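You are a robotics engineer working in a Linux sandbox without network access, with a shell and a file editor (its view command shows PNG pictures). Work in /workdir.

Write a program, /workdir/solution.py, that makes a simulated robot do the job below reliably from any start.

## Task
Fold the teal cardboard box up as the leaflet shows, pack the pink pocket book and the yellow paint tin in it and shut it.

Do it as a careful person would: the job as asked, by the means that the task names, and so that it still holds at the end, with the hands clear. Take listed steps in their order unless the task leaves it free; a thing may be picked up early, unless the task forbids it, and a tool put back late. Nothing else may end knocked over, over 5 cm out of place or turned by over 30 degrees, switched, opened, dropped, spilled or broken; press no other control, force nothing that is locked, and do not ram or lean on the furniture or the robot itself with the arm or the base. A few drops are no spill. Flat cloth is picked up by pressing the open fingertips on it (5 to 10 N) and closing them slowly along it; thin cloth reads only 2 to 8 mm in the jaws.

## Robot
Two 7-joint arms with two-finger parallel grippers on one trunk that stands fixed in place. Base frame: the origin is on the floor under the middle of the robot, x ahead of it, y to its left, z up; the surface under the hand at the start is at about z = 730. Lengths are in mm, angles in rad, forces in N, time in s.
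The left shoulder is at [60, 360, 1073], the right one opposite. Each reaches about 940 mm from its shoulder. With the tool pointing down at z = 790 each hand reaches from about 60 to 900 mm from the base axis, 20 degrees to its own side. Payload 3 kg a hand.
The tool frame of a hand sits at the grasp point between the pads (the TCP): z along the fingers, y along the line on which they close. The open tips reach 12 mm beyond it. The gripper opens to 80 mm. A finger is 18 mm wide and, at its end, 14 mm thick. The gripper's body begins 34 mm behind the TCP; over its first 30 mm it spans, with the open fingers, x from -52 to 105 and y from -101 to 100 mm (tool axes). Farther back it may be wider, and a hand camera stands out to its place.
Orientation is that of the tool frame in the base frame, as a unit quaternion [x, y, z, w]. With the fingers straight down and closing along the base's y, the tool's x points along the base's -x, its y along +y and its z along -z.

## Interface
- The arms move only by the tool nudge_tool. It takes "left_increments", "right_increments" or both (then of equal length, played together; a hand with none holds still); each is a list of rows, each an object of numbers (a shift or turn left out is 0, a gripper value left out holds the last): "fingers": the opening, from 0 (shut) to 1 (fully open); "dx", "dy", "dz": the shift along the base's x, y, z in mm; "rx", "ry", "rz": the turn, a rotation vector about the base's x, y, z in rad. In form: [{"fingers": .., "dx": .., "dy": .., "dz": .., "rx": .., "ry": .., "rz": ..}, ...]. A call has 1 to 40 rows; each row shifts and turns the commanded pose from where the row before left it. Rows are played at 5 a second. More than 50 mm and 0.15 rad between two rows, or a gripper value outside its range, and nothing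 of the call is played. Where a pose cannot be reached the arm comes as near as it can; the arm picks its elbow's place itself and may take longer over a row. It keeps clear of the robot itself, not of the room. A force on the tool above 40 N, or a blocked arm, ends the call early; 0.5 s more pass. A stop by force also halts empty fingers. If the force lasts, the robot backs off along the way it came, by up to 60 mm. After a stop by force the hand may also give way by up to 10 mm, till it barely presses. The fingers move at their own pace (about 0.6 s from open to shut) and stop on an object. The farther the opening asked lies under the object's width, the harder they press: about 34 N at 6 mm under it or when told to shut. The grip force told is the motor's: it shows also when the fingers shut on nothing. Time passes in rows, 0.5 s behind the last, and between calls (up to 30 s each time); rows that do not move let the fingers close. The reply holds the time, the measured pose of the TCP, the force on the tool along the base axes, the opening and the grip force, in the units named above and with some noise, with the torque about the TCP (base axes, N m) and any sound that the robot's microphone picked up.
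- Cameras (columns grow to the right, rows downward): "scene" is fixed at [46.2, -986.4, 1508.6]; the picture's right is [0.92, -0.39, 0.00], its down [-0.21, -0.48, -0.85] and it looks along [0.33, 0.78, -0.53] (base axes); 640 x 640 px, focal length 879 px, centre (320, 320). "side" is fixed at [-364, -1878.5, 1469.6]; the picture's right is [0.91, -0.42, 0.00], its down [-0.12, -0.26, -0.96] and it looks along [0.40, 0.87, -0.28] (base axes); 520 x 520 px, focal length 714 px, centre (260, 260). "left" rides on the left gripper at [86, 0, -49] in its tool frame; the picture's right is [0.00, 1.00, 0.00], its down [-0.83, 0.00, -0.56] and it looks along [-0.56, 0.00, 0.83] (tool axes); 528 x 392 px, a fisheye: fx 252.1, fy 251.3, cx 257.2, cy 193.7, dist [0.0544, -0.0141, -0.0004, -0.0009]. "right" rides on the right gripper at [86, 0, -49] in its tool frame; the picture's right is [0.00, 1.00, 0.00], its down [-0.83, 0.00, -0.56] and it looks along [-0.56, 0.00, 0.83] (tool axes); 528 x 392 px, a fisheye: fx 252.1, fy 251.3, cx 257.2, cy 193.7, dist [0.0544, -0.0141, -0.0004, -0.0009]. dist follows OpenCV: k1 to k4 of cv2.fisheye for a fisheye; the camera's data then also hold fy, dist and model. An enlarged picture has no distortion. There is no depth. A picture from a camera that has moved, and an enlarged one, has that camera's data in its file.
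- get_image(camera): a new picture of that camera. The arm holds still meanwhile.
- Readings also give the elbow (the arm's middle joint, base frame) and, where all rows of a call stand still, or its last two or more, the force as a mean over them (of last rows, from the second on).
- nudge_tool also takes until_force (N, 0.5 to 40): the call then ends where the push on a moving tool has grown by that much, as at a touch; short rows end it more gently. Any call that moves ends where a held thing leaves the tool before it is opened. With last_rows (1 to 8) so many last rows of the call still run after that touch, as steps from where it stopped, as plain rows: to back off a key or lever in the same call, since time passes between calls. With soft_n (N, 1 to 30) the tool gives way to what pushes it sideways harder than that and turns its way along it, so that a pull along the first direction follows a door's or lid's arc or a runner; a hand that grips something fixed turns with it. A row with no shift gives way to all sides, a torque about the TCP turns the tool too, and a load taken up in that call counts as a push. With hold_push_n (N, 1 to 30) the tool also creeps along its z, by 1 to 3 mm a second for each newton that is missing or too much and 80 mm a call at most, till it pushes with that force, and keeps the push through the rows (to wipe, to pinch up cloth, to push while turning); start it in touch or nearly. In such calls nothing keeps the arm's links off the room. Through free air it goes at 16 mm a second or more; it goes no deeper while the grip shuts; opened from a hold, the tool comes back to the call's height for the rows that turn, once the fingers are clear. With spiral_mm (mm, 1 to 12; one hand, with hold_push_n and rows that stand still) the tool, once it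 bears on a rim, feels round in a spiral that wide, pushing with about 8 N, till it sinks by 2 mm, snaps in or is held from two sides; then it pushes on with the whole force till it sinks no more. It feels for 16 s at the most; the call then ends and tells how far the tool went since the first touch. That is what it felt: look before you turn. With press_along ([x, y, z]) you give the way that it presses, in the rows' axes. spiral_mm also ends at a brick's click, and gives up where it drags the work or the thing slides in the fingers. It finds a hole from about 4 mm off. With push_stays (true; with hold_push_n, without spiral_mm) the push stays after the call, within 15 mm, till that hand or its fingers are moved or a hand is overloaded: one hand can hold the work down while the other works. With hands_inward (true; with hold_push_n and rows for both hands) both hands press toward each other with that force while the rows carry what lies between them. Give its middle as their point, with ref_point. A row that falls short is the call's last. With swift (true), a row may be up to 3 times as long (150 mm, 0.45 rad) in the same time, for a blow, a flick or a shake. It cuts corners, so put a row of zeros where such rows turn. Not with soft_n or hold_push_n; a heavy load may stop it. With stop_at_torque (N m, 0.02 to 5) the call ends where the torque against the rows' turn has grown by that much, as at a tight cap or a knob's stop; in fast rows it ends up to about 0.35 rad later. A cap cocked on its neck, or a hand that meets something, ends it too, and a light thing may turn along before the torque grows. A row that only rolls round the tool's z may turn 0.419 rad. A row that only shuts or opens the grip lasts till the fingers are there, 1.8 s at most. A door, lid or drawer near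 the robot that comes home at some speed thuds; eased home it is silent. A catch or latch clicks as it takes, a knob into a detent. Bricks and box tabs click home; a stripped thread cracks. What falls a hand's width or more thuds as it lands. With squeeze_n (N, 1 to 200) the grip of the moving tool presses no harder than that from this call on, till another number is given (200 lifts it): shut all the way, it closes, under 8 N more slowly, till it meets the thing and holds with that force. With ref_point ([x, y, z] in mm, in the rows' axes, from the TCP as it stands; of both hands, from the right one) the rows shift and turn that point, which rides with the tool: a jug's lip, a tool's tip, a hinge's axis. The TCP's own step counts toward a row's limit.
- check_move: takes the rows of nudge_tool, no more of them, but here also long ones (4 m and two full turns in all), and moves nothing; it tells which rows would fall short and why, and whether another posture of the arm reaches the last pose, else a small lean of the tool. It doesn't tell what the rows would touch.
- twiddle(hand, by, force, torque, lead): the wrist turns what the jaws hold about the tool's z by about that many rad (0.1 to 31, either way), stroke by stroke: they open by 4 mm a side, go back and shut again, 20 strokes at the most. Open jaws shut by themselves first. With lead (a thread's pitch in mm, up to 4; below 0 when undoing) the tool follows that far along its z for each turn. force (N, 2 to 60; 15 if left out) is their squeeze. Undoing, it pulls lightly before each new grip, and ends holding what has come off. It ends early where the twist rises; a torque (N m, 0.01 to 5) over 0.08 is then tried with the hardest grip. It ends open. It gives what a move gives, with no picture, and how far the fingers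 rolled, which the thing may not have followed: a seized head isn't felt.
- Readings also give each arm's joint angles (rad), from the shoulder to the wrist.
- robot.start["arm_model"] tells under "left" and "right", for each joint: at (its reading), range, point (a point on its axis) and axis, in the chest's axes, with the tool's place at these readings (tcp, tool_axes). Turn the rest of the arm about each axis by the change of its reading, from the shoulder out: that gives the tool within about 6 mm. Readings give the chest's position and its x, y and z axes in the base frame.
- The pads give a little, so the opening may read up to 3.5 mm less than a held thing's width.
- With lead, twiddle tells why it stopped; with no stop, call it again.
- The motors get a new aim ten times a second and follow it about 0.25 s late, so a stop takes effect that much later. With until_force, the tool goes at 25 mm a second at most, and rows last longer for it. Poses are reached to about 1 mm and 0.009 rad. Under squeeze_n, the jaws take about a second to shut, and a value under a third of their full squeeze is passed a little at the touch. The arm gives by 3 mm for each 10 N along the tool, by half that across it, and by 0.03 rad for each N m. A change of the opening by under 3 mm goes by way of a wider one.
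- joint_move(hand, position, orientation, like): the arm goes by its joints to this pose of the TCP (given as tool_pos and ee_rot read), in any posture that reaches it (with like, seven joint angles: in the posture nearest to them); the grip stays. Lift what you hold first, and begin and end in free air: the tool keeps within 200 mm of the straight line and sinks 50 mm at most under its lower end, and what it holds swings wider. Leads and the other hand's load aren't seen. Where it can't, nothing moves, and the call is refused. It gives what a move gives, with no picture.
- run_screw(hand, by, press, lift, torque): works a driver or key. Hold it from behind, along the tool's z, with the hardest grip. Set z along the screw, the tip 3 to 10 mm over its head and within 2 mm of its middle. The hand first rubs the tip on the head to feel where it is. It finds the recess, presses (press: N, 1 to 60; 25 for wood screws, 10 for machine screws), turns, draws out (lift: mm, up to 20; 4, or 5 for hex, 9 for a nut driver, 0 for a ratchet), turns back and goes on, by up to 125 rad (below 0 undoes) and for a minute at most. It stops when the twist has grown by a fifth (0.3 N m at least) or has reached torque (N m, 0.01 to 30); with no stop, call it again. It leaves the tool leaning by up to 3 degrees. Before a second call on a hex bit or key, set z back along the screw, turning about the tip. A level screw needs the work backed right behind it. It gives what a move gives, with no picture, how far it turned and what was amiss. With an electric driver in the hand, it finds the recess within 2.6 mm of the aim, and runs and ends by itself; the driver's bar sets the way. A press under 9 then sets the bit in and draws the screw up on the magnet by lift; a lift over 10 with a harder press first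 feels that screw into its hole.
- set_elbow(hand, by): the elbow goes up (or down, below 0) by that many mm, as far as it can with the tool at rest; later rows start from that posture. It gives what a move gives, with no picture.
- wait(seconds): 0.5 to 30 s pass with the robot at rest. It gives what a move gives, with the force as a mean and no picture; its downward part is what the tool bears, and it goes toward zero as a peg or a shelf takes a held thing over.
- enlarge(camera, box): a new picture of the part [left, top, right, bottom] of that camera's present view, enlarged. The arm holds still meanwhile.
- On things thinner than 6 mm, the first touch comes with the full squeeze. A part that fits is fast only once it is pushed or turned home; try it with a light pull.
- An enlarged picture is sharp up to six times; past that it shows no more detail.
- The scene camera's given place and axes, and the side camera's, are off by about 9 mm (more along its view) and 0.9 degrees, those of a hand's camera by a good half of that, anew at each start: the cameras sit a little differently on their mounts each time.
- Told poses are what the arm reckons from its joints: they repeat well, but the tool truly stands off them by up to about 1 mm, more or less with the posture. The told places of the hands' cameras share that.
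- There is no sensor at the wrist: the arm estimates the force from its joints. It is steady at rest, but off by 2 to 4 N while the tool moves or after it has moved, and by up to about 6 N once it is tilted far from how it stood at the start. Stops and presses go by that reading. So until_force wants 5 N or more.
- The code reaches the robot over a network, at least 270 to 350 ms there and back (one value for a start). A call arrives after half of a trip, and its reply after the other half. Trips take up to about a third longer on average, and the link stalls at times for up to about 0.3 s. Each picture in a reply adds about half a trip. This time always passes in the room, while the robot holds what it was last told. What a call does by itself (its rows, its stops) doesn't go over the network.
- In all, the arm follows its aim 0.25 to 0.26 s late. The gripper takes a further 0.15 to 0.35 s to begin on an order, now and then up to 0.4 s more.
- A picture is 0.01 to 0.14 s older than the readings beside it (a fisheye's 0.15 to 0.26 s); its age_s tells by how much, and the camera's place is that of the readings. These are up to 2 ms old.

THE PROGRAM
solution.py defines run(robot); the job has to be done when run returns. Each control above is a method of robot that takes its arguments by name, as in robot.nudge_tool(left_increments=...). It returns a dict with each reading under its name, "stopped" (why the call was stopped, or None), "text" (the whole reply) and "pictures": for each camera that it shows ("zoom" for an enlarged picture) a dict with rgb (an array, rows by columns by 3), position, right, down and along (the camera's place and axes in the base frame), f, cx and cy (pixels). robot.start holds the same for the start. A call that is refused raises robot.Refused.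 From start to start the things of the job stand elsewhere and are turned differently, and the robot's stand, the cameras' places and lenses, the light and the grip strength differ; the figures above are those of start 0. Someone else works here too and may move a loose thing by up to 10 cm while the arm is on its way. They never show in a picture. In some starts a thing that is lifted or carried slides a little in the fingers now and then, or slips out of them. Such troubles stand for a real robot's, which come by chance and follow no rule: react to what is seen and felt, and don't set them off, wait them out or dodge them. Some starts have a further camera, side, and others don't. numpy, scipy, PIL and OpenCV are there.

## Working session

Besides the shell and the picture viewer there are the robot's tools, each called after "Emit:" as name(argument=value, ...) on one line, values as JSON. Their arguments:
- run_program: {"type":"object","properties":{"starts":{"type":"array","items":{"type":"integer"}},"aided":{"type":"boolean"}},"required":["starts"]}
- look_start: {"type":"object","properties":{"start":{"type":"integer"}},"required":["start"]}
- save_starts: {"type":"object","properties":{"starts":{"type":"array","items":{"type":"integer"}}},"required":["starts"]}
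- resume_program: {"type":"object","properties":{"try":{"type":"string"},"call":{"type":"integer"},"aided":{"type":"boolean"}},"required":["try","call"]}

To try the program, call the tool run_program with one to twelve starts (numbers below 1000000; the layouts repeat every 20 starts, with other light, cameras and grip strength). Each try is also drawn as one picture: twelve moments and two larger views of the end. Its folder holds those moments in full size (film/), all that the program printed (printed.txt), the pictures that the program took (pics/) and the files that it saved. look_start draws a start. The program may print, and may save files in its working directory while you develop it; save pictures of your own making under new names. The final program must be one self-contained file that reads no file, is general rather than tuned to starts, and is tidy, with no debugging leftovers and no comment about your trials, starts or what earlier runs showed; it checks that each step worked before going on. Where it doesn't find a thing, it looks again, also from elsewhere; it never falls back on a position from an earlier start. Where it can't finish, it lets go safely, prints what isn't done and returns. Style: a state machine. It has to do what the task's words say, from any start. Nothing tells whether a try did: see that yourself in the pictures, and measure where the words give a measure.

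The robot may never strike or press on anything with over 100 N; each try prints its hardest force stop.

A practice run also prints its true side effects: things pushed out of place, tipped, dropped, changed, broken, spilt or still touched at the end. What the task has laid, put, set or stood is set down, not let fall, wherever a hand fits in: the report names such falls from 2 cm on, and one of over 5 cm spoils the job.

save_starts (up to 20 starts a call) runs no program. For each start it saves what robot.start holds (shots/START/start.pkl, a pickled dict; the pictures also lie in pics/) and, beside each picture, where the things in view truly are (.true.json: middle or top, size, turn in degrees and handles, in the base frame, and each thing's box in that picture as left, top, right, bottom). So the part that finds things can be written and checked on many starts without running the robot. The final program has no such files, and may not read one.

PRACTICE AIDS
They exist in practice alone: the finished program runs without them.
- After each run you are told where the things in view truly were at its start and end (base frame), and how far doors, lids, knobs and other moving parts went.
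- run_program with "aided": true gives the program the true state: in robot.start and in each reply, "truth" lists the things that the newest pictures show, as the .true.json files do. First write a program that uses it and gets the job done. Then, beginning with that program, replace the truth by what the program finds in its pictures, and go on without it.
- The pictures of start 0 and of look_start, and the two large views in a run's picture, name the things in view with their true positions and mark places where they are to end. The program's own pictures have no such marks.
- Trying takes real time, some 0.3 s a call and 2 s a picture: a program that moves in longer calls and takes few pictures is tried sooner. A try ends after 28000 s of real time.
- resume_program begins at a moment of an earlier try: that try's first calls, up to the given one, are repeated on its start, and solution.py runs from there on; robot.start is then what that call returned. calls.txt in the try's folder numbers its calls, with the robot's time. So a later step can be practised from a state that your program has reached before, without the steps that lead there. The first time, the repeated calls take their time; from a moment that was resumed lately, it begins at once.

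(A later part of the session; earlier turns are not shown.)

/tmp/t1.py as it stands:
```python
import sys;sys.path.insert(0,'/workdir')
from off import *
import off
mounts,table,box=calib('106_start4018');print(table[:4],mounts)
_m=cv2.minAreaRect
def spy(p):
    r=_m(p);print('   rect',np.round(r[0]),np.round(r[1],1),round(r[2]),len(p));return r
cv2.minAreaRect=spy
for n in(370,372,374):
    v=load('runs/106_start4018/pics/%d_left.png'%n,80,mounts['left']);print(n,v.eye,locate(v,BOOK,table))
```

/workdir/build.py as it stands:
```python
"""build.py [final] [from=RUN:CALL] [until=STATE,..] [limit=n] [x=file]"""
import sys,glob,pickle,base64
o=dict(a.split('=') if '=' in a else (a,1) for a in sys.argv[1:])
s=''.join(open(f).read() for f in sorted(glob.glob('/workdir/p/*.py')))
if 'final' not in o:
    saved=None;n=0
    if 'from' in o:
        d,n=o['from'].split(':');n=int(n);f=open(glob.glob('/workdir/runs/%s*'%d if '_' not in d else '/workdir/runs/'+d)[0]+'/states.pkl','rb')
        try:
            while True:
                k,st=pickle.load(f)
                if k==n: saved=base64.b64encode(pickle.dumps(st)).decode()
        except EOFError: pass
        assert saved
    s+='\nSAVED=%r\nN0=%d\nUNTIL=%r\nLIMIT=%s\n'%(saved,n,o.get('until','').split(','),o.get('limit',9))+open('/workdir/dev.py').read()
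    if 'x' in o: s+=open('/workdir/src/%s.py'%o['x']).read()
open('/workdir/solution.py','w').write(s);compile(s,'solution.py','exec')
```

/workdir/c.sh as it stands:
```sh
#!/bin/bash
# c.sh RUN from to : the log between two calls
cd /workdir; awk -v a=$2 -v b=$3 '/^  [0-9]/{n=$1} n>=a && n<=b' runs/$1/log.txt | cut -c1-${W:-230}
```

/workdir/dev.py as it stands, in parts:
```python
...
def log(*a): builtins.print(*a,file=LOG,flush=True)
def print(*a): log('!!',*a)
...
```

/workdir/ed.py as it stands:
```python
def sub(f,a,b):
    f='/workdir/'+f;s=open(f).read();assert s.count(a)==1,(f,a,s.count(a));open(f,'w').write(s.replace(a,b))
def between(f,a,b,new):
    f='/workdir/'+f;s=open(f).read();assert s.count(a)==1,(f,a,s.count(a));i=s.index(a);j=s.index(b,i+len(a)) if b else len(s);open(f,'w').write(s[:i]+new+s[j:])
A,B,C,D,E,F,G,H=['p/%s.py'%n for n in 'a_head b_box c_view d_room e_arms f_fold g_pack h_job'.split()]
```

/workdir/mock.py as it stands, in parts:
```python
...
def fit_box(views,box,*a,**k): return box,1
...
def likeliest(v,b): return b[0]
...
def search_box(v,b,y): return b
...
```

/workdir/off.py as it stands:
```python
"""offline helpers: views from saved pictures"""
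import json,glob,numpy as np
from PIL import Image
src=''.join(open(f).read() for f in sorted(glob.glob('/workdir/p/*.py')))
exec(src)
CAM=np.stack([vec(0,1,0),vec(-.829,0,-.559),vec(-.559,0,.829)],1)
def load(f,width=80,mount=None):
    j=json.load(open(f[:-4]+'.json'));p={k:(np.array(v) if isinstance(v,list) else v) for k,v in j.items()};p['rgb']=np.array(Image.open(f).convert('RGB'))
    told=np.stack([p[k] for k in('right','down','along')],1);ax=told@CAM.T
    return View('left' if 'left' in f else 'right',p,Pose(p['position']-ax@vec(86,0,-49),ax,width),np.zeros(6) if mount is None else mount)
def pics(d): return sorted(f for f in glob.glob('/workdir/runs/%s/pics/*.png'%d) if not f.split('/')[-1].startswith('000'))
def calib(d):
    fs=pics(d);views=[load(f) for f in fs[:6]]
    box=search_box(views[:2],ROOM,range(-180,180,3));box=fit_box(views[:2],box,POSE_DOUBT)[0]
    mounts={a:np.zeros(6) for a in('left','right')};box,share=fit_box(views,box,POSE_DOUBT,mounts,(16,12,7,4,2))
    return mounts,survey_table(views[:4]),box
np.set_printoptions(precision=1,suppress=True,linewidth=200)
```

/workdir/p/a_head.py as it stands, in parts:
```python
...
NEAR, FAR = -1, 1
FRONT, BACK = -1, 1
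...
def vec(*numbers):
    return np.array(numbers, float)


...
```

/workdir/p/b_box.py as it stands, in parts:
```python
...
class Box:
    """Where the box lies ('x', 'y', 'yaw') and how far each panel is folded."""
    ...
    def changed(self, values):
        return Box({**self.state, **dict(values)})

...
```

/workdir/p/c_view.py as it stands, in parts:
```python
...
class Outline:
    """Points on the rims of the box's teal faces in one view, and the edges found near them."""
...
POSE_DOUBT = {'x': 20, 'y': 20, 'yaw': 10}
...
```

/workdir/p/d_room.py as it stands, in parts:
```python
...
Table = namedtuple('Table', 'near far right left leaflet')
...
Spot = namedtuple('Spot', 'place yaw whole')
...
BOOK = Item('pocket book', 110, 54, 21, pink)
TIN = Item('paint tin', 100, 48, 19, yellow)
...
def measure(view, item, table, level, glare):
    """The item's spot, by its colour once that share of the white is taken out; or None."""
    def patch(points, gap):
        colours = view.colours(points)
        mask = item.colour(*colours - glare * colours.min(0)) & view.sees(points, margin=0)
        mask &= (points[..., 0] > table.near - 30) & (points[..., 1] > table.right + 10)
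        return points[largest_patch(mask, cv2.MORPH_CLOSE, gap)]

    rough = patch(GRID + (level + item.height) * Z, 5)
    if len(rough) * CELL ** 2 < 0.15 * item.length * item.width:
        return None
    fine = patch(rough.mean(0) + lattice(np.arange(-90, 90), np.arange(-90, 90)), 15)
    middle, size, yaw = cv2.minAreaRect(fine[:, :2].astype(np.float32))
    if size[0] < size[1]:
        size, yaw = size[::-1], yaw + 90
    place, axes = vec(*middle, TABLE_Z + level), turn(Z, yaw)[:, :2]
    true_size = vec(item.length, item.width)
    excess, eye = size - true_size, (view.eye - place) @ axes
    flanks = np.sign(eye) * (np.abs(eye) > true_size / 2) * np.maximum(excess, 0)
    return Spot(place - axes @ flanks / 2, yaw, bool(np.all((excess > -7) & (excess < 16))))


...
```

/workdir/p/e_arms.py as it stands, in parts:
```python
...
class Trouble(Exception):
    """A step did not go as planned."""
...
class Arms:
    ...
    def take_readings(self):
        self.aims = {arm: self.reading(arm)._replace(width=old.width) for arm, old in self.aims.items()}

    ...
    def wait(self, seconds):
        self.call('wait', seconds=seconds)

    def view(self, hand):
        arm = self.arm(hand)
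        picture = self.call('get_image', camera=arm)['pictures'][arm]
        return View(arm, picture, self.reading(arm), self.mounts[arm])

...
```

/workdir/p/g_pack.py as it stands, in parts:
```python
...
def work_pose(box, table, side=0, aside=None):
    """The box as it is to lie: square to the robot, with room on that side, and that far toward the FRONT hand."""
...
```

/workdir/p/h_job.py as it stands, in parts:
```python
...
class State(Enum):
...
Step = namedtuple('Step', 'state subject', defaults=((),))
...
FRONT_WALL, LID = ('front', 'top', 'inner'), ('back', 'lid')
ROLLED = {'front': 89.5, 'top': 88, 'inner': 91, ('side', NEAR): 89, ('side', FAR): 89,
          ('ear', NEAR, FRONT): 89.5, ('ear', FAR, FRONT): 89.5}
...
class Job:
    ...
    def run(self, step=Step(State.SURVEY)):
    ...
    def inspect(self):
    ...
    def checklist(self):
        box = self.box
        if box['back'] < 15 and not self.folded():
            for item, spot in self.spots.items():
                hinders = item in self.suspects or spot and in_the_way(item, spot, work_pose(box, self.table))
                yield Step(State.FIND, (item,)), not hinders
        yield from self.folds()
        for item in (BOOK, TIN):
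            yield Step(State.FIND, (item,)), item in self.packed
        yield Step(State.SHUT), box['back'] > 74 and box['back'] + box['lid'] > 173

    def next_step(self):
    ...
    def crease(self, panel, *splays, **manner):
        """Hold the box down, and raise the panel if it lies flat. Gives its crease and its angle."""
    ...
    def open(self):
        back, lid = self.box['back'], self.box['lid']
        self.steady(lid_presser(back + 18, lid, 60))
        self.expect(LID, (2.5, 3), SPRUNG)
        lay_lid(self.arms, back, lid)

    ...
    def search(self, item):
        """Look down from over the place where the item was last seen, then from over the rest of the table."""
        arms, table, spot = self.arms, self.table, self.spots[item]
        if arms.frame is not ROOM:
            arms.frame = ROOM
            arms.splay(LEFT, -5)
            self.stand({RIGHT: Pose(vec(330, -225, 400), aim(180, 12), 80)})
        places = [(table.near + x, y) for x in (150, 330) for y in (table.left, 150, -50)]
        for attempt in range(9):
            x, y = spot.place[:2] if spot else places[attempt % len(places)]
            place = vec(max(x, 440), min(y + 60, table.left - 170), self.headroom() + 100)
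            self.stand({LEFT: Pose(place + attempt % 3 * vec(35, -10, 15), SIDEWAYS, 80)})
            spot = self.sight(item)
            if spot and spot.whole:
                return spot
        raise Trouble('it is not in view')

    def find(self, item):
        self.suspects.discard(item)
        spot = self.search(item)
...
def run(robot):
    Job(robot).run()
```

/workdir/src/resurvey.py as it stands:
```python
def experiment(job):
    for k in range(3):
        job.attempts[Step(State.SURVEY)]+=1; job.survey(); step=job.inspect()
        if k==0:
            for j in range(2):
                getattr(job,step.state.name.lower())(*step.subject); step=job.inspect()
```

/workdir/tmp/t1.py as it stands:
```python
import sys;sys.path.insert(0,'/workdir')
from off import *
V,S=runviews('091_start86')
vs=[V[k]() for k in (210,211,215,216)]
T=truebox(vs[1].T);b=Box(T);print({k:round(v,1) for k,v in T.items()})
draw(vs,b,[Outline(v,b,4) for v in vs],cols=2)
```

View /tmp/v1.png

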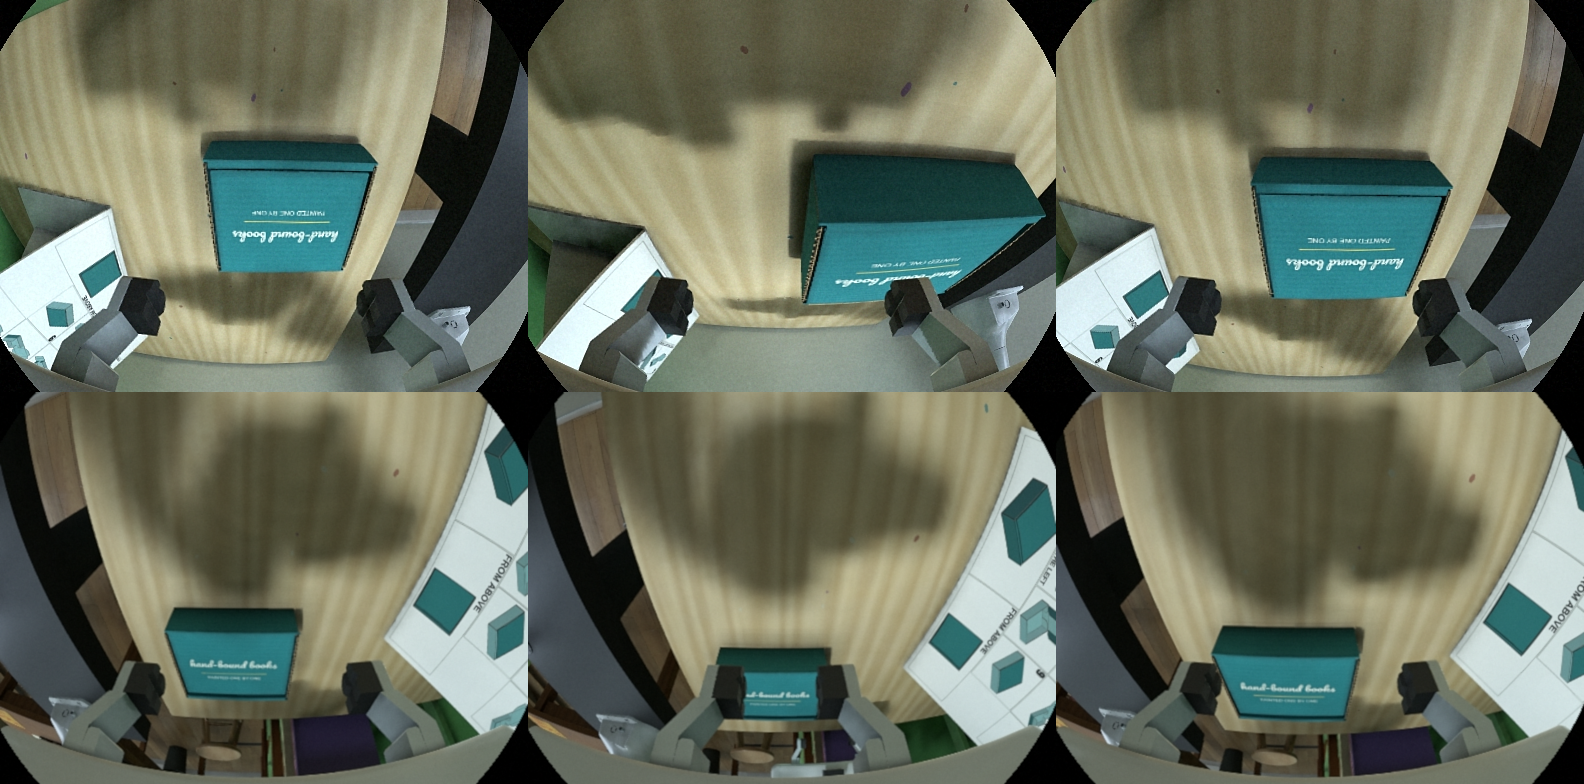

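```bash
cd /workdir && cat >> off.py <<'E'
FOLDED={**ROLLED,('ear',NEAR,BACK):85,('ear',FAR,BACK):85,('wing',NEAR):93,('wing',FAR):93,'flap':78,'back':2,'lid':1}
SHUTS=[dict(zip(LID,a)) for a in [(88,93)]+[(back, lid) for back in range(0, 91, 4) for lid in (0, 45)]+[(back, lid) for back in (55, 70, 88) for lid in range(30, 91, 3)]]
def support(views,box):
    o=[Outline(v,box,3) for v in views];return [(len(a.owner),len(a.expected)) for a in o]
E
cat > /tmp/t2.py <<'E'
import sys;sys.path.insert(0,'/workdir')
from off import *
d='106_start4001';mounts,table,box=calib(d);print(table[:4],mounts)
V=lambda *n:[load('runs/%s/pics/%d_%s.png'%(d,k,a),80,mounts[a]) for k,a in zip(n,('right','left'))]
box=Box({'x':459,'y':-54,'yaw':-1,**FOLDED})
box,s=fit_box(V(396,397),box,{**POSE_DOUBT,'flap':5,'back':2,'lid':2,('wing',1):3,('wing',-1):3,('ear',1,1):3,('ear',-1,1):3});print(s,{k:round(float(v),1) for k,v in box.state.items()})
for n in (419,420),(428,429),(455,456):
    views=V(*n);hoped=box.changed(SHUTS[0])
    b,s=fit_box(views,hoped,POSE_DOUBT,reaches=(18,10,5,3));print(n,s,b.origin,b['yaw'])
    R=sorted([(sum(a-.5*e for a,e in support(views,b.changed(o))),o,support(views,b.changed(o))) for o in SHUTS],key=lambda r:-r[0])
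    print(*R[:4],[r for r in R if r[1] is SHUTS[0]],sep='\n')
    b=b.changed(R[0][1]);b,s=fit_box(views,b,{**POSE_DOUBT,'back':3,'lid':3,'flap':1},reaches=(4,2));print(s,b.origin,b['back'],b['lid'])
E
python3 /tmp/t2.py
```

```text
(np.float64(288.0), np.float64(699.0), np.float64(-312.0), np.float64(540.0)) {'left': array([ 3.3, -1.8, -4.9, -0.3, -0. ,  0.3]), 'right': array([-2. ,  0.1,  5.6,  0.5, -0.2, -0.5])}
0.6473829201101928 {'floor': 0.0, 'front': 89.5, 'top': 88.0, 'inner': 91.0, 'back': 1.0, 'lid': 0.8, 'flap': 77.9, ('side', -1): 89.0, ('ear', -1, -1): 89.5, ('ear', -1, 1): 85.1, ('tab', -1): 0.0, ('wing', -1): 93.1, ('side', 1): 89.0, ('ear', 1, -1): 89.5, ('ear', 1, 1): 85.0, ('tab', 1): 0.0, ('wing', 1): 93.2, 'x': 459.3, 'y': -50.2, 'yaw': -0.7}
(419, 420) 0.43666666666666665 [460.4 -53.1 730. ] -0.41487947213460513
(141.0, {'back': 88, 'lid': 90}, [(146, 160), (154, 158)])
(134.0, {'back': 88, 'lid': 93}, [(139, 151), (145, 149)])
(130.0, {'back': 88, 'lid': 87}, [(142, 174), (161, 172)])
(55.0, {'back': 88, 'lid': 84}, [(128, 175), (99, 169)])
[(134.0, {'back': 88, 'lid': 93}, [(139, 151), (145, 149)])]
0.5233333333333333 [460.4 -57.2 730. ] 81.9629421689026 90.48707146936647
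(428, 429) 0.4676258992805755 [459.5 -53.  730. ] 0.2508266637705664
(92.5, {'back': 88, 'lid': 93}, [(118, 141), (114, 138)])
(82.0, {'back': 88, 'lid': 90}, [(100, 133), (123, 149)])
(53.5, {'back': 88, 'lid': 87}, [(92, 135), (114, 170)])
(17.0, {'back': 84, 'lid': 0}, [(70, 111), (45, 85)])
[(92.5, {'back': 88, 'lid': 93}, [(118, 141), (114, 138)])]
0.54421768707483 [457.6 -57.7 730. ] 81.59812945217506 95.09682395426917
(455, 456) 0.3959731543624161 [460.9 -52.9 730. ] -0.9162382571504101
(131.5, {'back': 88, 'lid': 90}, [(142, 159), (148, 158)])
(126.0, {'back': 88, 'lid': 93}, [(136, 150), (139, 148)])
(122.5, {'back': 88, 'lid': 87}, [(139, 173), (156, 172)])
(48.5, {'back': 88, 'lid': 84}, [(126, 174), (94, 169)])
[(126.0, {'back': 88, 'lid': 93}, [(136, 150), (139, 148)])]
0.5288135593220339 [459.9 -57.4 730. ] 81.83752461155098 90.246289132296
```

```bash
cd /workdir && cat > /tmp/t3.py <<'E'
import sys;sys.path.insert(0,'/workdir')
from off import *
from multiprocessing import Pool
def job(d):
    mounts,table,box=calib(d);fs=pics(d)[-2:]
    views=[load(f,80,mounts['left' if 'left' in f else 'right']) for f in fs]
    b=work_pose(box,table,0,54).changed({**FOLDED,**SHUTS[0]})
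    b=search_box(views,b,[b['yaw']]) or b
    b,s=fit_box(views,b,POSE_DOUBT,reaches=(30,18,10,5,3));b,s=fit_box(views,b,POSE_DOUBT,reaches=(18,10,5,3))
    sup=[int(sum(a-.5*e for a,e in support(views,b.changed({'lid':l})))) for l in(93,90,87,84,81)]
    c=likeliest(views,[b.changed(o) for o in SHUTS]);e,s=fit_box(views,c,{**POSE_DOUBT,'back':3,'lid':3,'flap':1},reaches=(4,2))
    return '%s %s pick %d,%d fit %.1f+%.1f=%.1f share %.2f'%(d[9:],sup,c['back'],c['lid'],e['back'],e['lid'],e['back']+e['lid'],s)
ds=[d.split('/')[-1] for r in('099','100','106') for d in sorted(glob.glob('runs/%s_*'%r)) if d[-4:] not in('3013','4018')]
with Pool(4) as p: print(*p.map(job,ds),sep='\n')
E
OMP_NUM_THREADS=1 python3 /tmp/t3.py; nproc
```

```text
3000 [89, 93, 79, 34, 29] pick 88,90 fit 84.8+91.3=176.1 share 0.51
3001 [90, 97, 90, 31, 19] pick 88,90 fit 88.7+90.2=178.9 share 0.53
3004 [93, 99, 104, 45, 36] pick 88,87 fit 88.8+87.7=176.5 share 0.56
3005 [113, 122, 116, 51, 36] pick 88,90 fit 85.4+90.2=175.6 share 0.54
3011 [136, 147, 127, 53, 41] pick 88,90 fit 89.1+90.2=179.3 share 0.44
3012 [130, 128, 122, 84, 78] pick 88,93 fit 90.1+93.0=183.2 share 0.51
3014 [69, 72, 65, 31, 19] pick 88,93 fit 90.0+89.1=179.1 share 0.47
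3017 [86, 91, 91, 37, 26] pick 88,87 fit 82.1+94.2=176.2 share 0.64
3018 [61, 54, 26, 11, 4] pick 88,93 fit 83.6+97.4=181.0 share 0.42
3019 [87, 91, 74, 38, 31] pick 88,90 fit 85.3+90.2=175.5 share 0.59
3002 [77, 79, 78, 38, 25] pick 88,93 fit 85.6+93.2=178.9 share 0.59
3003 [74, 64, 70, 29, 25] pick 88,93 fit 83.9+93.1=177.0 share 0.59
3006 [70, 73, 63, 25, 17] pick 88,93 fit 90.2+92.7=182.9 share 0.46
3007 [99, 101, 94, 41, 37] pick 88,93 fit 83.3+94.8=178.1 share 0.55
3008 [52, 45, 54, 3, 0] pick 88,93 fit 80.0+95.6=175.6 share 0.52
3009 [125, 134, 120, 59, 39] pick 88,90 fit 88.3+90.1=178.5 share 0.50
3010 [68, 61, 62, 10, 6] pick 88,93 fit 82.1+93.1=175.2 share 0.52
3015 [112, 122, 79, 54, 39] pick 88,90 fit 88.3+90.2=178.5 share 0.49
3016 [117, 126, 111, 47, 25] pick 88,90 fit 88.8+90.2=179.0 share 0.50
4000 [88, 94, 78, 37, 29] pick 88,90 fit 85.3+91.2=176.5 share 0.49
4001 [96, 85, 62, 0, -11] pick 88,93 fit 80.5+92.4=172.9 share 0.41
4003 [70, 64, 62, 19, 14] pick 88,93 fit 82.5+93.4=175.9 share 0.55
4006 [107, 111, 98, 66, 56] pick 88,90 fit 83.3+90.1=173.3 share 0.49
4008 [92, 92, 85, 30, 16] pick 88,93 fit 83.0+93.6=176.5 share 0.56
4009 [111, 116, 96, 46, 31] pick 88,90 fit 85.4+90.2=175.6 share 0.55
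4011 [114, 124, 120, 52, 34] pick 88,90 fit 86.4+90.0=176.5 share 0.44
4013 [102, 107, 105, 44, 31] pick 88,90 fit 82.9+91.5=174.4 share 0.62
4015 [88, 94, 67, 37, 30] pick 88,90 fit 89.1+90.2=179.3 share 0.55
2
```

```bash
cd /workdir && python3 - <<'E'
from ed import *
sub(D,"""    flanks = np.sign(eye) * (np.abs(eye) > true_size / 2) * np.maximum(excess, 0)
    return Spot(place - axes @ flanks / 2, yaw, bool(np.all((excess > -7) & (excess < 16))))
""","""    slant = (np.abs(eye) - true_size / 2) / (view.eye - place)[2]
    flanks = np.sign(eye) * (slant > 0) * np.maximum(excess, 0)
    whole = np.all((excess > -7) & (excess < np.maximum(16, 9 + slant * item.height)))
    return Spot(place - axes @ flanks / 2, yaw, bool(whole))
""")
sub(H,"""box['back'] > 74 and box['back'] + box['lid'] > 173
""","""box['back'] > 74 and box['lid'] > min(85.5, 173 - box['back'])
""")
sub(H,"""            if spot and spot.whole:
                return spot
        raise Trouble('it is not in view')
""","""            if spot and spot.whole:
                return spot
        if spot and self.attempts[Step(State.FIND, (item,))] > 2:
            return spot
        raise Trouble('it is not in view')
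""")
E
python3 /tmp/t1.py | grep Spot; ./c.sh 101_start3013 199 208; ./c.sh 101_start3008 183 193; python3 build.py until=BACK
```

```text
370 [437.5 279.7 938.2] Spot(place=array([337.9, 470. , 730. ]), yaw=24.145544052124023, whole=True)
372 [472.5 268.8 953.6] Spot(place=array([337.6, 471. , 730. ]), yaw=24.26129150390625, whole=True)
374 [507.9 259.2 968.7] Spot(place=array([337.4, 468.6, 730. ]), yaw=23.96249008178711, whole=True)
  200 JM right [-0.3 0.4 0.7 2.2 -0.4 0.7 -0.9] dq 0.02 t462 |
  201 f[-10 144 83] e[-0.1 0.1 -0.6] F[1 -1 0] w40 b[23 327 76] e[0.5 -1. 0.2] F[-2 2 2] w6 |
    fit 3 share 0.72 moved 1.5 (0.1s)
  204 f[-11 144 16] e[2.8 0.5 11.6] F[0 -1 24] w40 | z=1
  205 f[-10 144 16] e[2.9 0.5 11.6] F[1 0 24] w40 b[23 327 14] e[0.4 -1.3 1.7] F[-3 1 4] w6 |
  206 f[-10 144 16] e[2.9 0.6 11.6] F[1 -1 25] w40 b[24 321 14] e[0.8 2.8 0.6] F[-1 10 2] w4 |
  207 f[-10 143 16] e[3. 0.1 11.6] F[0 -2 25] w40 b[25 308 43] e[1.7 2.9 1.7] F[-4 9 5] w4 | x=583 fl=46
  208 f[-10 143 16] e[3. 0.1 11.5] F[1 -4 25] w40 b[23 324 29] e[0.3 -1.7 0.9] F[-1 1 3] w6 | fl=21
== 208 t=480 INSPECT 
  184 JM left [0. 0.1 0.4 2.5 -0.1 0.6 -1.1] dq 0.03 t418 |
  185 JM right [-0.6 0.2 1. 2.5 -0.2 0.6 -1. ] dq 0.04 t419 |
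  186 f[-10 143 83] e[0.1 -0.2 -0.6] F[0 0 0] w40 b[23 329 76] e[-0.1 0.7 0.4] F[0 0 -1] w7 |
    fit 3 share 0.74 moved 1.5 (0.1s)
  189 f[-10 144 16] e[3.6 0.6 11.8] F[3 -4 26] w40 |
  190 f[-10 144 16] e[3.6 0.7 11.8] F[3 -4 26] w40 b[23 328 14] e[-0.2 -0.1 1.5] F[-1 2 3] w6 |
  191 f[-10 144 16] e[3.5 0.7 11.8] F[3 -5 26] w40 b[23 323 14] e[0. 4.8 0.5] F[0 9 2] w6 |
  192 f[-10 144 16] e[3.5 0.7 11.8] F[3 -5 26] w40 b[23 311 42] e[-0.2 4. 1.1] F[0 8 4] w6 | fl=46
  193 f[-10 144 16] e[3.5 0.6 11.8] F[3 -5 26] w40 b[22 329 28] e[-1. 0.5 -0.2] F[0 0 2] w7 | fl=20
== 193 t=437 INSPECT 
```

Emit:
run_program(starts=[4013], aided=true)

```text
start 4013: the program ran to its end; ended at 471 s after 204 calls; force stops 1, the hardest at 40 N; side effects: none; picture: runs/107_start4013/film.png
truly, at the start (base frame, mm): teal cardboard box middle [618.0, -23.0, 731.0], turned 44.0 degrees; pink pocket book middle [724.0, 362.0, 740.0], turned -19.0 degrees; teal cardboard box inside top [617.0, -22.0, 733.0], turned 44.0 degrees; yellow paint tin middle [605.0, 468.0, 739.0], turned 167.0 degrees; teal cardboard box front wall middle [688.0, -95.0, 731.0], turned to -0.0 degrees (shut 90.0, open 0.0); teal cardboard box wall top middle [707.0, -114.0, 731.0], turned to -0.0 degrees (shut 90.0, open 0.0); teal cardboard box left front ear middle [614.0, -170.0, 731.0], turned to -0.0 degrees (shut 90.0, open 0.0); teal cardboard box inner wall middle [726.0, -134.0, 731.0], turned to -0.0 degrees (shut 90.0, open 0.0); teal cardboard box left side middle [542.0, -97.0, 731.0], turned to 0.0 degrees (shut 90.0, open 0.0); brown sample album middle [829.0, -412.0, 1096.0], turned -90.0 degrees; teal cardboard box right front ear middle [765.0, -22.0,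 731.0], turned to -0.0 degrees (shut 90.0, open 0.0); teal cardboard box lid flap middle [417.0, 182.0, 731.0], turned to 0.0 degrees (shut 90.0, open 0.0); teal cardboard box right side middle [693.0, 51.0, 731.0], turned to -0.0 degrees (shut 90.0, open 0.0); teal cardboard box back wall middle [547.0, 49.0, 731.0], turned to -0.0 degrees (shut 90.0, open 0.0); teal cardboard box left back ear middle [472.0, -25.0, 731.0], turned to 0.0 degrees (shut 90.0, open 0.0); black sample album middle [827.0, -453.0, 1083.0], turned -90.0 degrees
truly, at the end (base frame, mm): teal cardboard box middle [580.0, -57.0, 732.0], turned 0.0 degrees; pink pocket book middle [724.0, 362.0, 740.0], turned -19.0 degrees; teal cardboard box inside top [580.0, -55.0, 733.0], turned 0.0 degrees; yellow paint tin middle [605.0, 468.0, 739.0], turned 167.0 degrees; teal cardboard box wall top middle [580.0, -130.0, 780.0], turned to 85.8 degrees (shut 90.0, open 0.0); teal cardboard box front wall middle [580.0, -134.0, 756.0], turned to 89.4 degrees (shut 90.0, open 0.0); teal cardboard box inner wall middle [580.0, -127.0, 756.0], turned to 93.3 degrees (shut 90.0, open 0.0); teal cardboard box left front ear middle [527.0, -130.0, 756.0], turned to 89.6 degrees (shut 90.0, open 0.0); teal cardboard box right front ear middle [632.0, -131.0, 756.0], turned to 89.6 degrees (shut 90.0, open 0.0); teal cardboard box lid middle [582.0, 139.0, 731.0], turned to 0.0 degrees (shut 90.0, open 0.0); teal cardboard box lid flap middle [582.0, 229.0, 739.0], turned to 21.2 degrees (shut 90.0, open 0.0); teal cardboard box left side middle [498.0, -56.0, 756.0], turned to 89.0 degrees (shut 90.0, open 0.0); teal cardboard box right side middle [662.0, -57.0, 756.0], turned to 89.0 degrees (shut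 90.0, open 0.0); teal cardboard box right lid wing middle [677.0, 142.0, 732.0], turned to 0.2 degrees (shut 90.0, open 0.0); teal cardboard box left lid wing middle [486.0, 143.0, 732.0], turned to 0.3 degrees (shut 90.0, open 0.0); teal cardboard box back wall middle [581.0, 44.0, 731.0], turned to -0.0 degrees (shut 90.0, open 0.0)
truly, parts that move: teal cardboard box front wall turns from 90 (shut) to 0 (open) degrees: -0 at the start, -0 to 90.6 on the way, 89.4 at the end; teal cardboard box wall top turns from 90 (shut) to 0 (open) degrees: -0 at the start, -0 to 98.2 on the way, 85.8 at the end; teal cardboard box left front ear turns from 90 (shut) to 0 (open) degrees: -0 at the start, -13.7 to 92.8 on the way, 89.6 at the end; teal cardboard box inner wall turns from 90 (shut) to 0 (open) degrees: -0 at the start, -0.4 to 107.1 on the way, 93.3 at the end; teal cardboard box left side turns from 90 (shut) to 0 (open) degrees: 0 at the start, 0 to 142.8 on the way, 89 at the end; teal cardboard box right front ear turns from 90 (shut) to 0 (open) degrees: -0 at the start, -14 to 92.8 on the way, 89.6 at the end; teal cardboard box lid flap turns from 90 (shut) to 0 (open) degrees: 0 at the start, 0 to 47.7 on the way, 21.2 at the end; teal cardboard box right side turns from 90 (shut) to 0 (open) degrees: -0 at the start, -0 to 142.9 on the way, 89 at the end
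```

```bash
cd /workdir && ./s.sh 107; n=$(grep PRISE runs/107_start4013/log.txt | head -1 | cut -d' ' -f2); ./c.sh 107_start4013 $n $((n+10)); grep -B3 -A2 'limit at' runs/107_start4013/log.txt | cut -c1-330; awk '$1>170 && $1<275{printf "%s:%s ",$1,substr($4,1,1)}' runs/106_start4013/calls.txt
```

```text
#### 107_start4013 204 470.5: 0SURVEY>x618,y-21,ya45 12PLACE->x588,y-51,ya7 24PLACE->x578,ya1 34SIDE->sN45 50SIDE+>sF79 65SIDE->sN86 78SIDE+>sF85 91EAR+->86 102EAR++>86 112EAR-+>86 124EAR-->86 134ROLL{40N}{left}{cc}>fr90 160LATCH 169PLACE0154>y-147 180PRISE>fl21 193PLACE054>x582,y-56 204BACK halted
  181 JM right [-0.3 0.4 0.7 2.2 -0.4 0.7 -0.9] dq 0.02 t418 |
  182 f[-10 144 84] e[0.1 0.2 -0.2] F[0 1 -2] w40 b[25 327 76] e[2.1 -1. 0.1] F[0 -1 -1] w5 |
    fit 3 share 0.77 moved 1.5 (0.1s)
  185 f[-10 144 16] e[3.6 0.6 11.8] F[1 -1 22] w40 | z=1
  186 f[-10 144 16] e[3.6 0.6 11.8] F[0 -2 23] w40 b[24 327 13] e[1.4 -1.4 1.3] F[0 -1 0] w5 |
  187 f[-10 144 16] e[3.6 0.7 11.8] F[-1 -2 24] w40 b[25 321 14] e[1.9 3.3 0.6] F[1 9 -1] w3 |
  188 f[-10 144 16] e[3.6 0.4 11.8] F[-1 -3 22] w40 b[25 308 43] e[2.5 2.7 2.2] F[-2 7 4] w3 | fl=48
  189 f[-10 144 16] e[3.6 0.4 11.8] F[-2 -3 25] w40 b[25 325 27] e[1.9 -1.4 -0. ] F[1 0 -1] w5 | fl=21
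== 189 t=437 INSPECT 
  190 f[565 -3 80] e[-0.3 0.1 0.1] F[-2 1 -1] w40 b[606 179 80] e[2.4 -0.9 0.1] F[0 -1 0] w5 | x=574
  142 f[-35 -165 85] e[-0.3 -1.8 0.9] F[-3 -3 0] w5 b[7 76 15] e[3.3 0.5 10.8] F[0 4 19] w80 | fr=27 to=20 in=14
  143 f[-36 -201 51] e[-0.7 0.4 0.5] F[1 0 0] w6 b[7 76 15] e[3.3 0.5 10.8] F[0 4 20] w80 | fr=7 to=4 in=-0
  144 f[-36 -123 102] e[-0.9 -0.4 0.4] F[-2 0 0] w52 b[7 76 15] e[3.3 0.4 10.8] F[0 3 20] w80 | fr=77 to=17 in=8 eNf=88
  145 f[-35 -62 44] e[0.1 3.9 9. ] F[0 1 -3] w30 | y=-46 fr=91 to=98 in=34 sN=91 eNf=93 sF=91 eFf=93 z=1 ## stopped in row 19 (left hand): the force on the tool passed its limit at 40 N (the readings are from after the stop); the commanded pose is now the measured one
  146 f[-34 -64 40] e[0.5 1.8 4.1] F[0 -1 0] w29 b[7 75 15] e[3.2 -0.2 11. ] F[1 0 1] w80 | in=42 eNf=92 eFf=92 z=0 ## stopped in row 3 (right hand): the held thing left the tool; the commanded pose is now the measured one
  147 f[-35 -65 37] e[0.4 1.2 1.1] F[3 2 3] w28 b[7 75 15] e[3.5 -0.2 10.7] F[-1 4 22] w80 | in=46 eNf=90 eFf=91
171:g 172:n 173:n 174:n 175:n 176:n 177:g 178:g 179:j 180:n 181:g 182:g 183:n 184:n 185:n 186:n 187:n 188:n 189:n 190:g 191:g 192:n 193:g 194:g 195:n 196:n 197:n 198:n 199:n 200:n 201:n 202:g 203:g 204:n 205:g 206:g 207:n 208:n 209:n 210:n 211:n 212:n 213:n 214:g 215:g 216:n 217:g 218:g 219:n 220:n 221:n 222:n 223:n 224:n 225:n 226:g 227:g 228:n 229:g 230:g 231:n 232:n 233:n 234:n 235:n 236:n 237:n 238:g 239:g 240:j 241:n 242:g 243:g 244:n 245:n 246:n 247:n 248:n 249:g 250:g 251:j 252:j 253:n 254:g 255:g 256:n 257:n 258:n 259:w 260:n 261:n 262:n 263:g 264:g 265:n 266:g 267:g 268:n 269:n 270:n 271:w 272:n 273:n 274:g 
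```

```bash
cd /workdir && cat >> off.py <<'E'
def bycall(d):
    ns=[int(l.split()[0]) for l in open('/workdir/runs/%s/calls.txt'%d) if 'get_image' in l];return dict(zip(ns,pics(d)))
E
cat > /tmp/t4.py <<'E'
import sys;sys.path.insert(0,'/workdir')
from off import *
d='106_start4013';mounts,table,box=calib(d);P=bycall(d);print(table[:4],mounts)
V=lambda *n:[load(P[k],80,mounts['left' if 'left' in P[k] else 'right']) for k in n]
box=work_pose(box,table,0,154).changed({**ROLLED,('ear',NEAR,BACK):85,('ear',FAR,BACK):85})
for n in 177,190,202,214,226,238:
    b,s=fit_box(V(n,n+1),box,POSE_DOUBT,reaches=(18,10,5,3));b=likeliest(V(n,n+1),[b.changed({'flap':f}) for f in range(0,50,6)]);b,s=fit_box(V(n,n+1),b,{**POSE_DOUBT,'flap':3},reaches=(4,2));print(n,round(s,2),b.origin,round(b['yaw'],1),round(b['flap'],1))
    if n==177: first=b.changed({'flap':0})
open('src/pr.py','w').write('''
def experiment(job):
    job.box=job.arms.frame=Box(%r);job.table=Table(*%r,np.empty((0,3)));job.arms.mounts={a:vec(*m) for a,m in %r.items()}
    job.latched=True;job.spots={BOOK:None,TIN:None};job.arms.wait(.5);job.arms.take_readings()
    log(job.arms.readings['left_joint angles'],job.arms.readings['right_joint angles'])
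    job.run(Step(State.PRISE))
'''%({k:float(v) for k,v in first.state.items()},[float(t) for t in table[:4]],{a:m.tolist() for a,m in mounts.items()}))
im=Image.new('RGB',(528*3,392*2))
for i,n in enumerate((182,194,206,218,230,239)): im.paste(Image.open(P[n]),(528*(i%3),392*(i//3)))
im.save('/tmp/v1.png')
for n in (182,194,206,218,230): v=load(P[n]);print(n,v.hand.place)
E
python3 /tmp/t4.py
```

```text
(np.float64(432.0), np.float64(804.0), np.float64(-312.0), np.float64(543.0)) {'left': array([-3. , -4.5, -5.5, -0.4,  0.1, -0.2]), 'right': array([ 0.4, -0.3,  1. , -0.1,  0.1, -0.2])}
177 0.84 [ 577.4 -141.1  730. ] -0.4 -0.0
190 0.82 [ 576.1 -141.5  730. ] -0.4 -0.0
202 0.82 [ 574.6 -141.6  730. ] -0.3 -0.3
214 0.84 [ 572.9 -141.4  730. ] -0.5 -0.4
226 0.82 [ 571.  -142.1  730. ] -0.7 -0.3
238 0.83 [ 569.3 -142.5  730. ] -0.8 20.6
182 [605.1 184.6 808.8]
194 [602.3 183.  808.1]
206 [601.3 183.9 807.9]
218 [601.2 182.9 808.2]
230 [599.7 183.7 808. ]
```

View /tmp/v1.png

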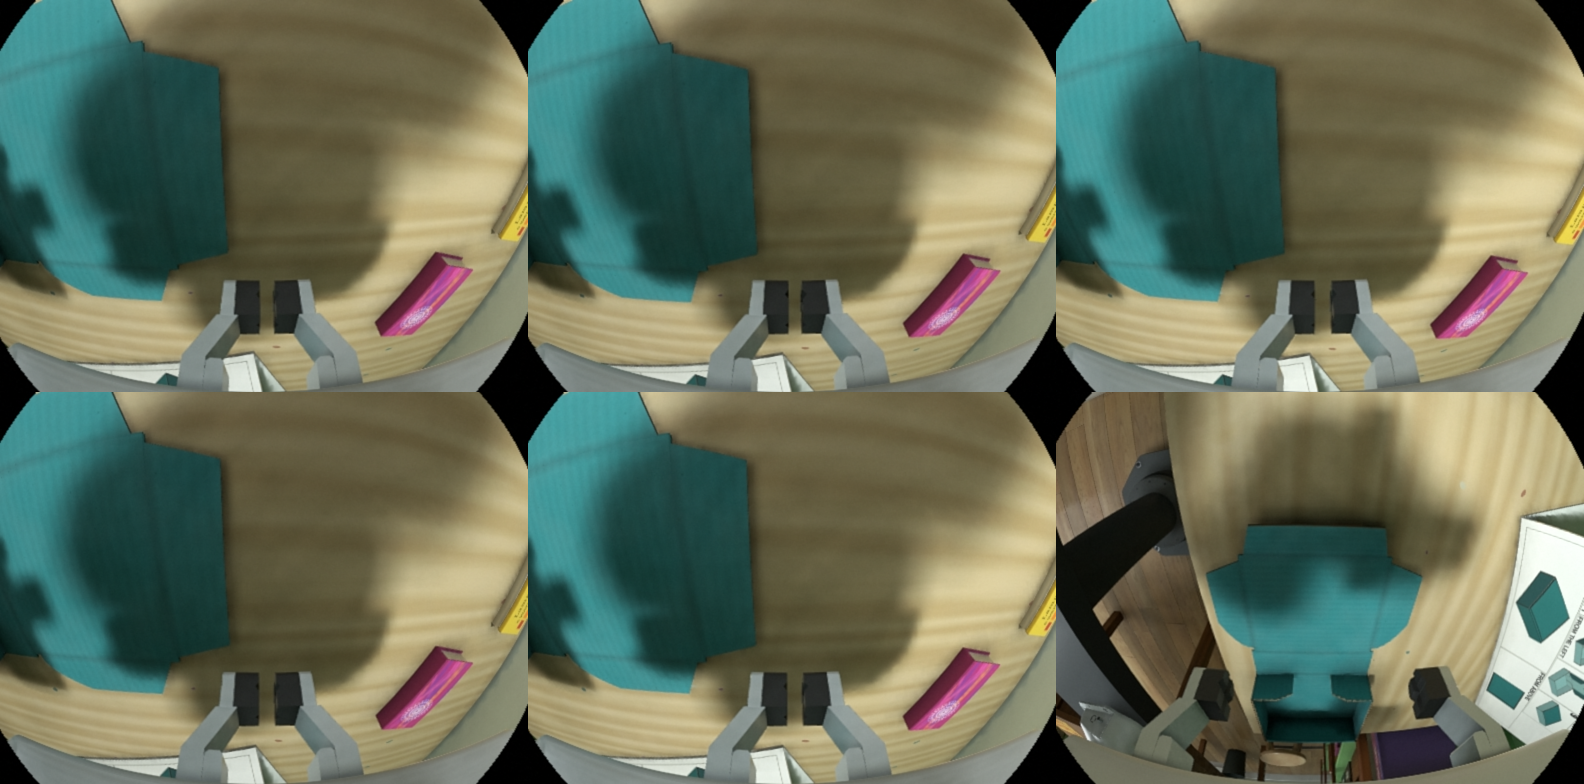

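```bash
cd /workdir && python3 build.py x=pr until=PLACE,BACK
```

```text
(no output)
```

Emit:
resume_program(try="106_start4013", call=176, aided=true)

```text
start 4013: the program ran to its end; ended at 437 s after 14 calls; force stops 0; side effects: none; picture: runs/108_start4013/film.png
truly, at the start (base frame, mm): teal cardboard box middle [618.0, -23.0, 731.0], turned 44.0 degrees; pink pocket book middle [724.0, 362.0, 740.0], turned -19.0 degrees; teal cardboard box inside top [617.0, -22.0, 733.0], turned 44.0 degrees; yellow paint tin middle [605.0, 468.0, 739.0], turned 167.0 degrees; teal cardboard box front wall middle [688.0, -95.0, 731.0], turned to -0.0 degrees (shut 90.0, open 0.0); teal cardboard box wall top middle [707.0, -114.0, 731.0], turned to -0.0 degrees (shut 90.0, open 0.0); teal cardboard box left front ear middle [614.0, -170.0, 731.0], turned to -0.0 degrees (shut 90.0, open 0.0); teal cardboard box inner wall middle [726.0, -134.0, 731.0], turned to -0.0 degrees (shut 90.0, open 0.0); teal cardboard box left side middle [542.0, -97.0, 731.0], turned to 0.0 degrees (shut 90.0, open 0.0); brown sample album middle [829.0, -412.0, 1096.0], turned -90.0 degrees; teal cardboard box right front ear middle [765.0, -22.0, 731.0], turned to -0.0 degrees (shut 90.0, open 0.0); teal cardboard box lid flap middle [417.0, 182.0, 731.0], turned to 0.0 degrees (shut 90.0, open 0.0); teal cardboard box right side middle [693.0, 51.0, 731.0], turned to -0.0 degrees (shut 90.0, open 0.0); teal cardboard box back wall middle [547.0, 49.0, 731.0], turned to -0.0 degrees (shut 90.0, open 0.0); teal cardboard box left back ear middle [472.0, -25.0, 731.0], turned to 0.0 degrees (shut 90.0, open 0.0); black sample album middle [827.0, -453.0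, 1083.0], turned -90.0 degrees
truly, at the end (base frame, mm): teal cardboard box middle [575.0, -143.0, 732.0], turned -1.0 degrees; pink pocket book middle [724.0, 362.0, 740.0], turned -19.0 degrees; teal cardboard box inside top [575.0, -141.0, 733.0], turned -1.0 degrees; yellow paint tin middle [605.0, 468.0, 739.0], turned 167.0 degrees; teal cardboard box wall top middle [574.0, -216.0, 780.0], turned to 85.5 degrees (shut 90.0, open 0.0); teal cardboard box inner wall middle [574.0, -212.0, 756.0], turned to 93.6 degrees (shut 90.0, open 0.0); teal cardboard box front wall middle [574.0, -220.0, 756.0], turned to 89.4 degrees (shut 90.0, open 0.0); teal cardboard box lid flap middle [578.0, 143.0, 738.0], turned to 19.1 degrees (shut 90.0, open 0.0); teal cardboard box right side middle [657.0, -144.0, 756.0], turned to 89.0 degrees (shut 90.0, open 0.0); teal cardboard box right front ear middle [627.0, -217.0, 756.0], turned to 89.6 degrees (shut 90.0, open 0.0); teal cardboard box left side middle [493.0, -142.0, 756.0], turned to 89.0 degrees (shut 90.0, open 0.0); teal cardboard box left front ear middle [521.0, -216.0, 756.0], turned to 89.6 degrees (shut 90.0, open 0.0); teal cardboard box right back ear middle [631.0, -68.0, 756.0], turned to 85.0 degrees (shut 90.0, open 0.0); teal cardboard box left back ear middle [520.0, -66.0, 756.0], turned to 84.1 degrees (shut 90.0, open 0.0); teal cardboard box lid middle [577.0, 54.0, 731.0], turned to 0.0 degrees (shut 90.0, open 0.0); teal cardboard box back wall middle [576.0, -42.0, 732.0], turned to -0.0 degrees (shut 90.0, open 0.0)
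truly, parts that move: teal cardboard box front wall turns from 90 (shut) to 0 (open) degrees: -0 at the start, -0 to 90.6 on the way, 89.4 at the end; teal cardboard box wall top turns from 90 (shut) to 0 (open) degrees: -0 at the start, -0 to 98.4 on the way, 85.5 at the end; teal cardboard box left front ear turns from 90 (shut) to 0 (open) degrees: -0 at the start, -15.8 to 92.7 on the way, 89.6 at the end; teal cardboard box inner wall turns from 90 (shut) to 0 (open) degrees: -0 at the start, -0 to 107.6 on the way, 93.6 at the end; teal cardboard box left side turns from 90 (shut) to 0 (open) degrees: 0 at the start, 0 to 143.5 on the way, 89 at the end; teal cardboard box right front ear turns from 90 (shut) to 0 (open) degrees: -0 at the start, -11.8 to 92.7 on the way, 89.6 at the end; teal cardboard box lid flap turns from 90 (shut) to 0 (open) degrees: 0 at the start, 0 to 43.9 on the way, 19.1 at the end; teal cardboard box right side turns from 90 (shut) to 0 (open) degrees: -0 at the start, -0 to 141.9 on the way, 89 at the end
```

```bash
cd /workdir && cut -c1-220 runs/108_start4013/log.txt | head -20; cat > /tmp/t5.py <<'E'
import glob,re,numpy as np
# all picks in logged runs: rows land / preload / arc
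rows=[]
for f in sorted(glob.glob('runs/*/log.txt')):
    if int(f[5:8])<80: continue
    L=open(f).read().split('\n== ');x=None
    for blk in L:
        head=blk.split('\n')[0]
        m=re.findall(r'seen.* x=([\d.]+).* ya=(-?[\d.]+)',blk)
        if m: x,ya=map(float,m[-1])
        if 'PRISE' in head and x:
            ls=[l for l in blk.split('\n') if re.search(r' b\[',l) and 'JM' not in l][1:]
            if len(ls)<4: continue
            g=lambda l:re.search(r' b\[.*?\] (e\[.*?\] F\[.*?\] w\d+)',l)[1]
            fl=re.findall(r'fl=(\d+)',ls[2])
            rows.append((abs(ya)>90,x,f[5:-8].replace('_start',':'),g(ls[0]),g(ls[1]),g(ls[2]),fl))
for r in sorted(rows): print('RL'[not r[0]],*r[1:])
E
python3 /tmp/t5.py | awk 'NR%2==0 || $2>520' | cut -c1-150
```

```text
  1 | x=576 y=-142 fr=89 to=86 in=94 sN=89 eNf=90 eNb=84 sF=89 eFf=90 eFb=85 z=1
[-0.019, 0.311, 0.41, 2.169, -0.192, 0.696, -1.045] [-0.185, 0.325, 0.572, 2.189, -0.276, 0.695, -0.995]
== 1 t=410 PRISE 
  2 JM right [-0.3 0.4 0.7 2.2 -0.4 0.7 -0.9] dq 0.02 t411 |
  3 f[-10 144 84] e[-0. -0.1 0. ] F[0 2 -2] w40 b[23 329 77] e[0.1 1.1 1. ] F[0 -1 0] w6 |
    fit 3 share 0.81 moved 0.8 (0.1s)
  6 f[-10 144 16] e[3.7 0.5 11.7] F[-2 -2 22] w40 |
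  7 f[-10 144 16] e[3.7 0.5 11.7] F[-3 -3 23] w40 b[23 329 14] e[-0.4 0.7 1.4] F[1 -1 0] w6 |
  8 f[-10 144 16] e[3.8 0.5 11.7] F[-3 -1 24] w40 b[23 322 14] e[-0.1 4.2 0.8] F[0 7 0] w5 |
  9 f[-10 144 16] e[3.8 0.4 11.7] F[0 -1 23] w40 b[23 311 41] e[0.3 4.4 0.6] F[2 6 0] w5 | fl=44
  10 f[-10 144 16] e[3.8 0.4 11.7] F[-1 -2 24] w40 b[23 328 28] e[0.2 0.8 0.6] F[1 0 -2] w6 | fl=19
== 10 t=430 INSPECT 
  11 f[565 3 80] e[-0.6 0.4 -0.3] F[0 1 -2] w40 b[603 187 80] e[-0.1 1.1 0.2] F[2 -1 -1] w6 | x=575
  12 f[578 -150 170] e[0.1 0.1 0.4] F[-2 0 -2] w80 b[578 151 170] e[0.2 0.6 0.2] F[1 -1 -2] w80 |
    fit 3 share 0.83 moved 1.5 (0.2s)
    fit 6 share 0.83 moved 1.0 (0.1s)
   seen fr=89.5 to=88.0(+2.5) in=91.0(-2.6) fl=18.4 sN=89.0 eNf=89.5 eNb=84.6 sF=89.0 eFf=89.5 eFb=84.7 x=576.1(+1.4) y=-141.7(+1.0) ya=-0.4 elb 331.0 -364.0
== 14 t=435 PLACE [0, 54]
halted
L 357.0 091:86 e[-0.7 0.4 2.5] F[-1 3 6] w5 e[-0.5 4.6 0.4] F[1 12 2] w3 e[-0.6 3.1 1.5] F[-1 11 6] w3 ['47']
L 359.6 092:112 e[0.6 0. 2.3] F[-2 1 7] w6 e[0.2 4.8 0.5] F[-1 12 2] w5 e[0.2 2.7 0.7] F[-2 9 6] w5 ['48']
L 401.5 091:90 e[0.1 -0.6 2.1] F[-1 1 4] w5 e[-0.4 3.6 0.4] F[2 11 2] w4 e[-0.3 2.9 1.5] F[1 10 7] w4 ['47']
L 447.7 097:111 e[-0.6 -0.6 2.2] F[-3 1 4] w6 e[-0.5 4. 0.5] F[0 14 1] w4 e[-0.2 3. 1.7] F[-3 12 7] w4 ['47']
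L 577.3 107:4013 e[1.4 -1.4 1.3] F[0 -1 0] w5 e[1.9 3.3 0.6] F[1 9 -1] w3 e[2.5 2.7 2.2] F[-2 7 4] w3 ['48']
L 578.6 092:113 e[-2.1 -1.7 1.7] F[0 1 3] w5 e[-2.4 3.1 0.6] F[1 11 0] w4 e[-1.8 2.8 1.9] F[1 8 3] w4 ['47']
L 582.5 101:3013 e[0.4 -1.3 1.7] F[-3 1 4] w6 e[0.8 2.8 0.6] F[-1 10 2] w4 e[1.7 2.9 1.7] F[-4 9 5] w4 ['46']
R 398.2 091:83 e[-0.4 0.9 2. ] F[-2 2 6] w6 e[-0.5 5. 0.4] F[-1 15 0] w5 e[-0.2 3.1 1.8] F[-3 12 4] w5 ['47']
R 486.8 091:89 e[-0.1 -0.2 2.2] F[-3 4 5] w6 e[0.1 4.3 0.4] F[-1 13 4] w5 e[0.5 3.2 1.2] F[-3 10 5] w5 ['47']
```

```bash
cd /workdir && python3 - <<'E'
s=open('src/pr.py').read().replace("    job.run(Step(State.PRISE))\n","""    for p in (2.5,3,3.5,4,4.5,5,6):
        log('PRELOAD',p)
        try: job.crease('flap',30,38,preloads=(p,p)); break
        except Trouble as t: log(t); job.inspect()
""")
open('src/pr2.py','w').write(s)
E
python3 build.py x=pr2
```

```text
(no output)
```

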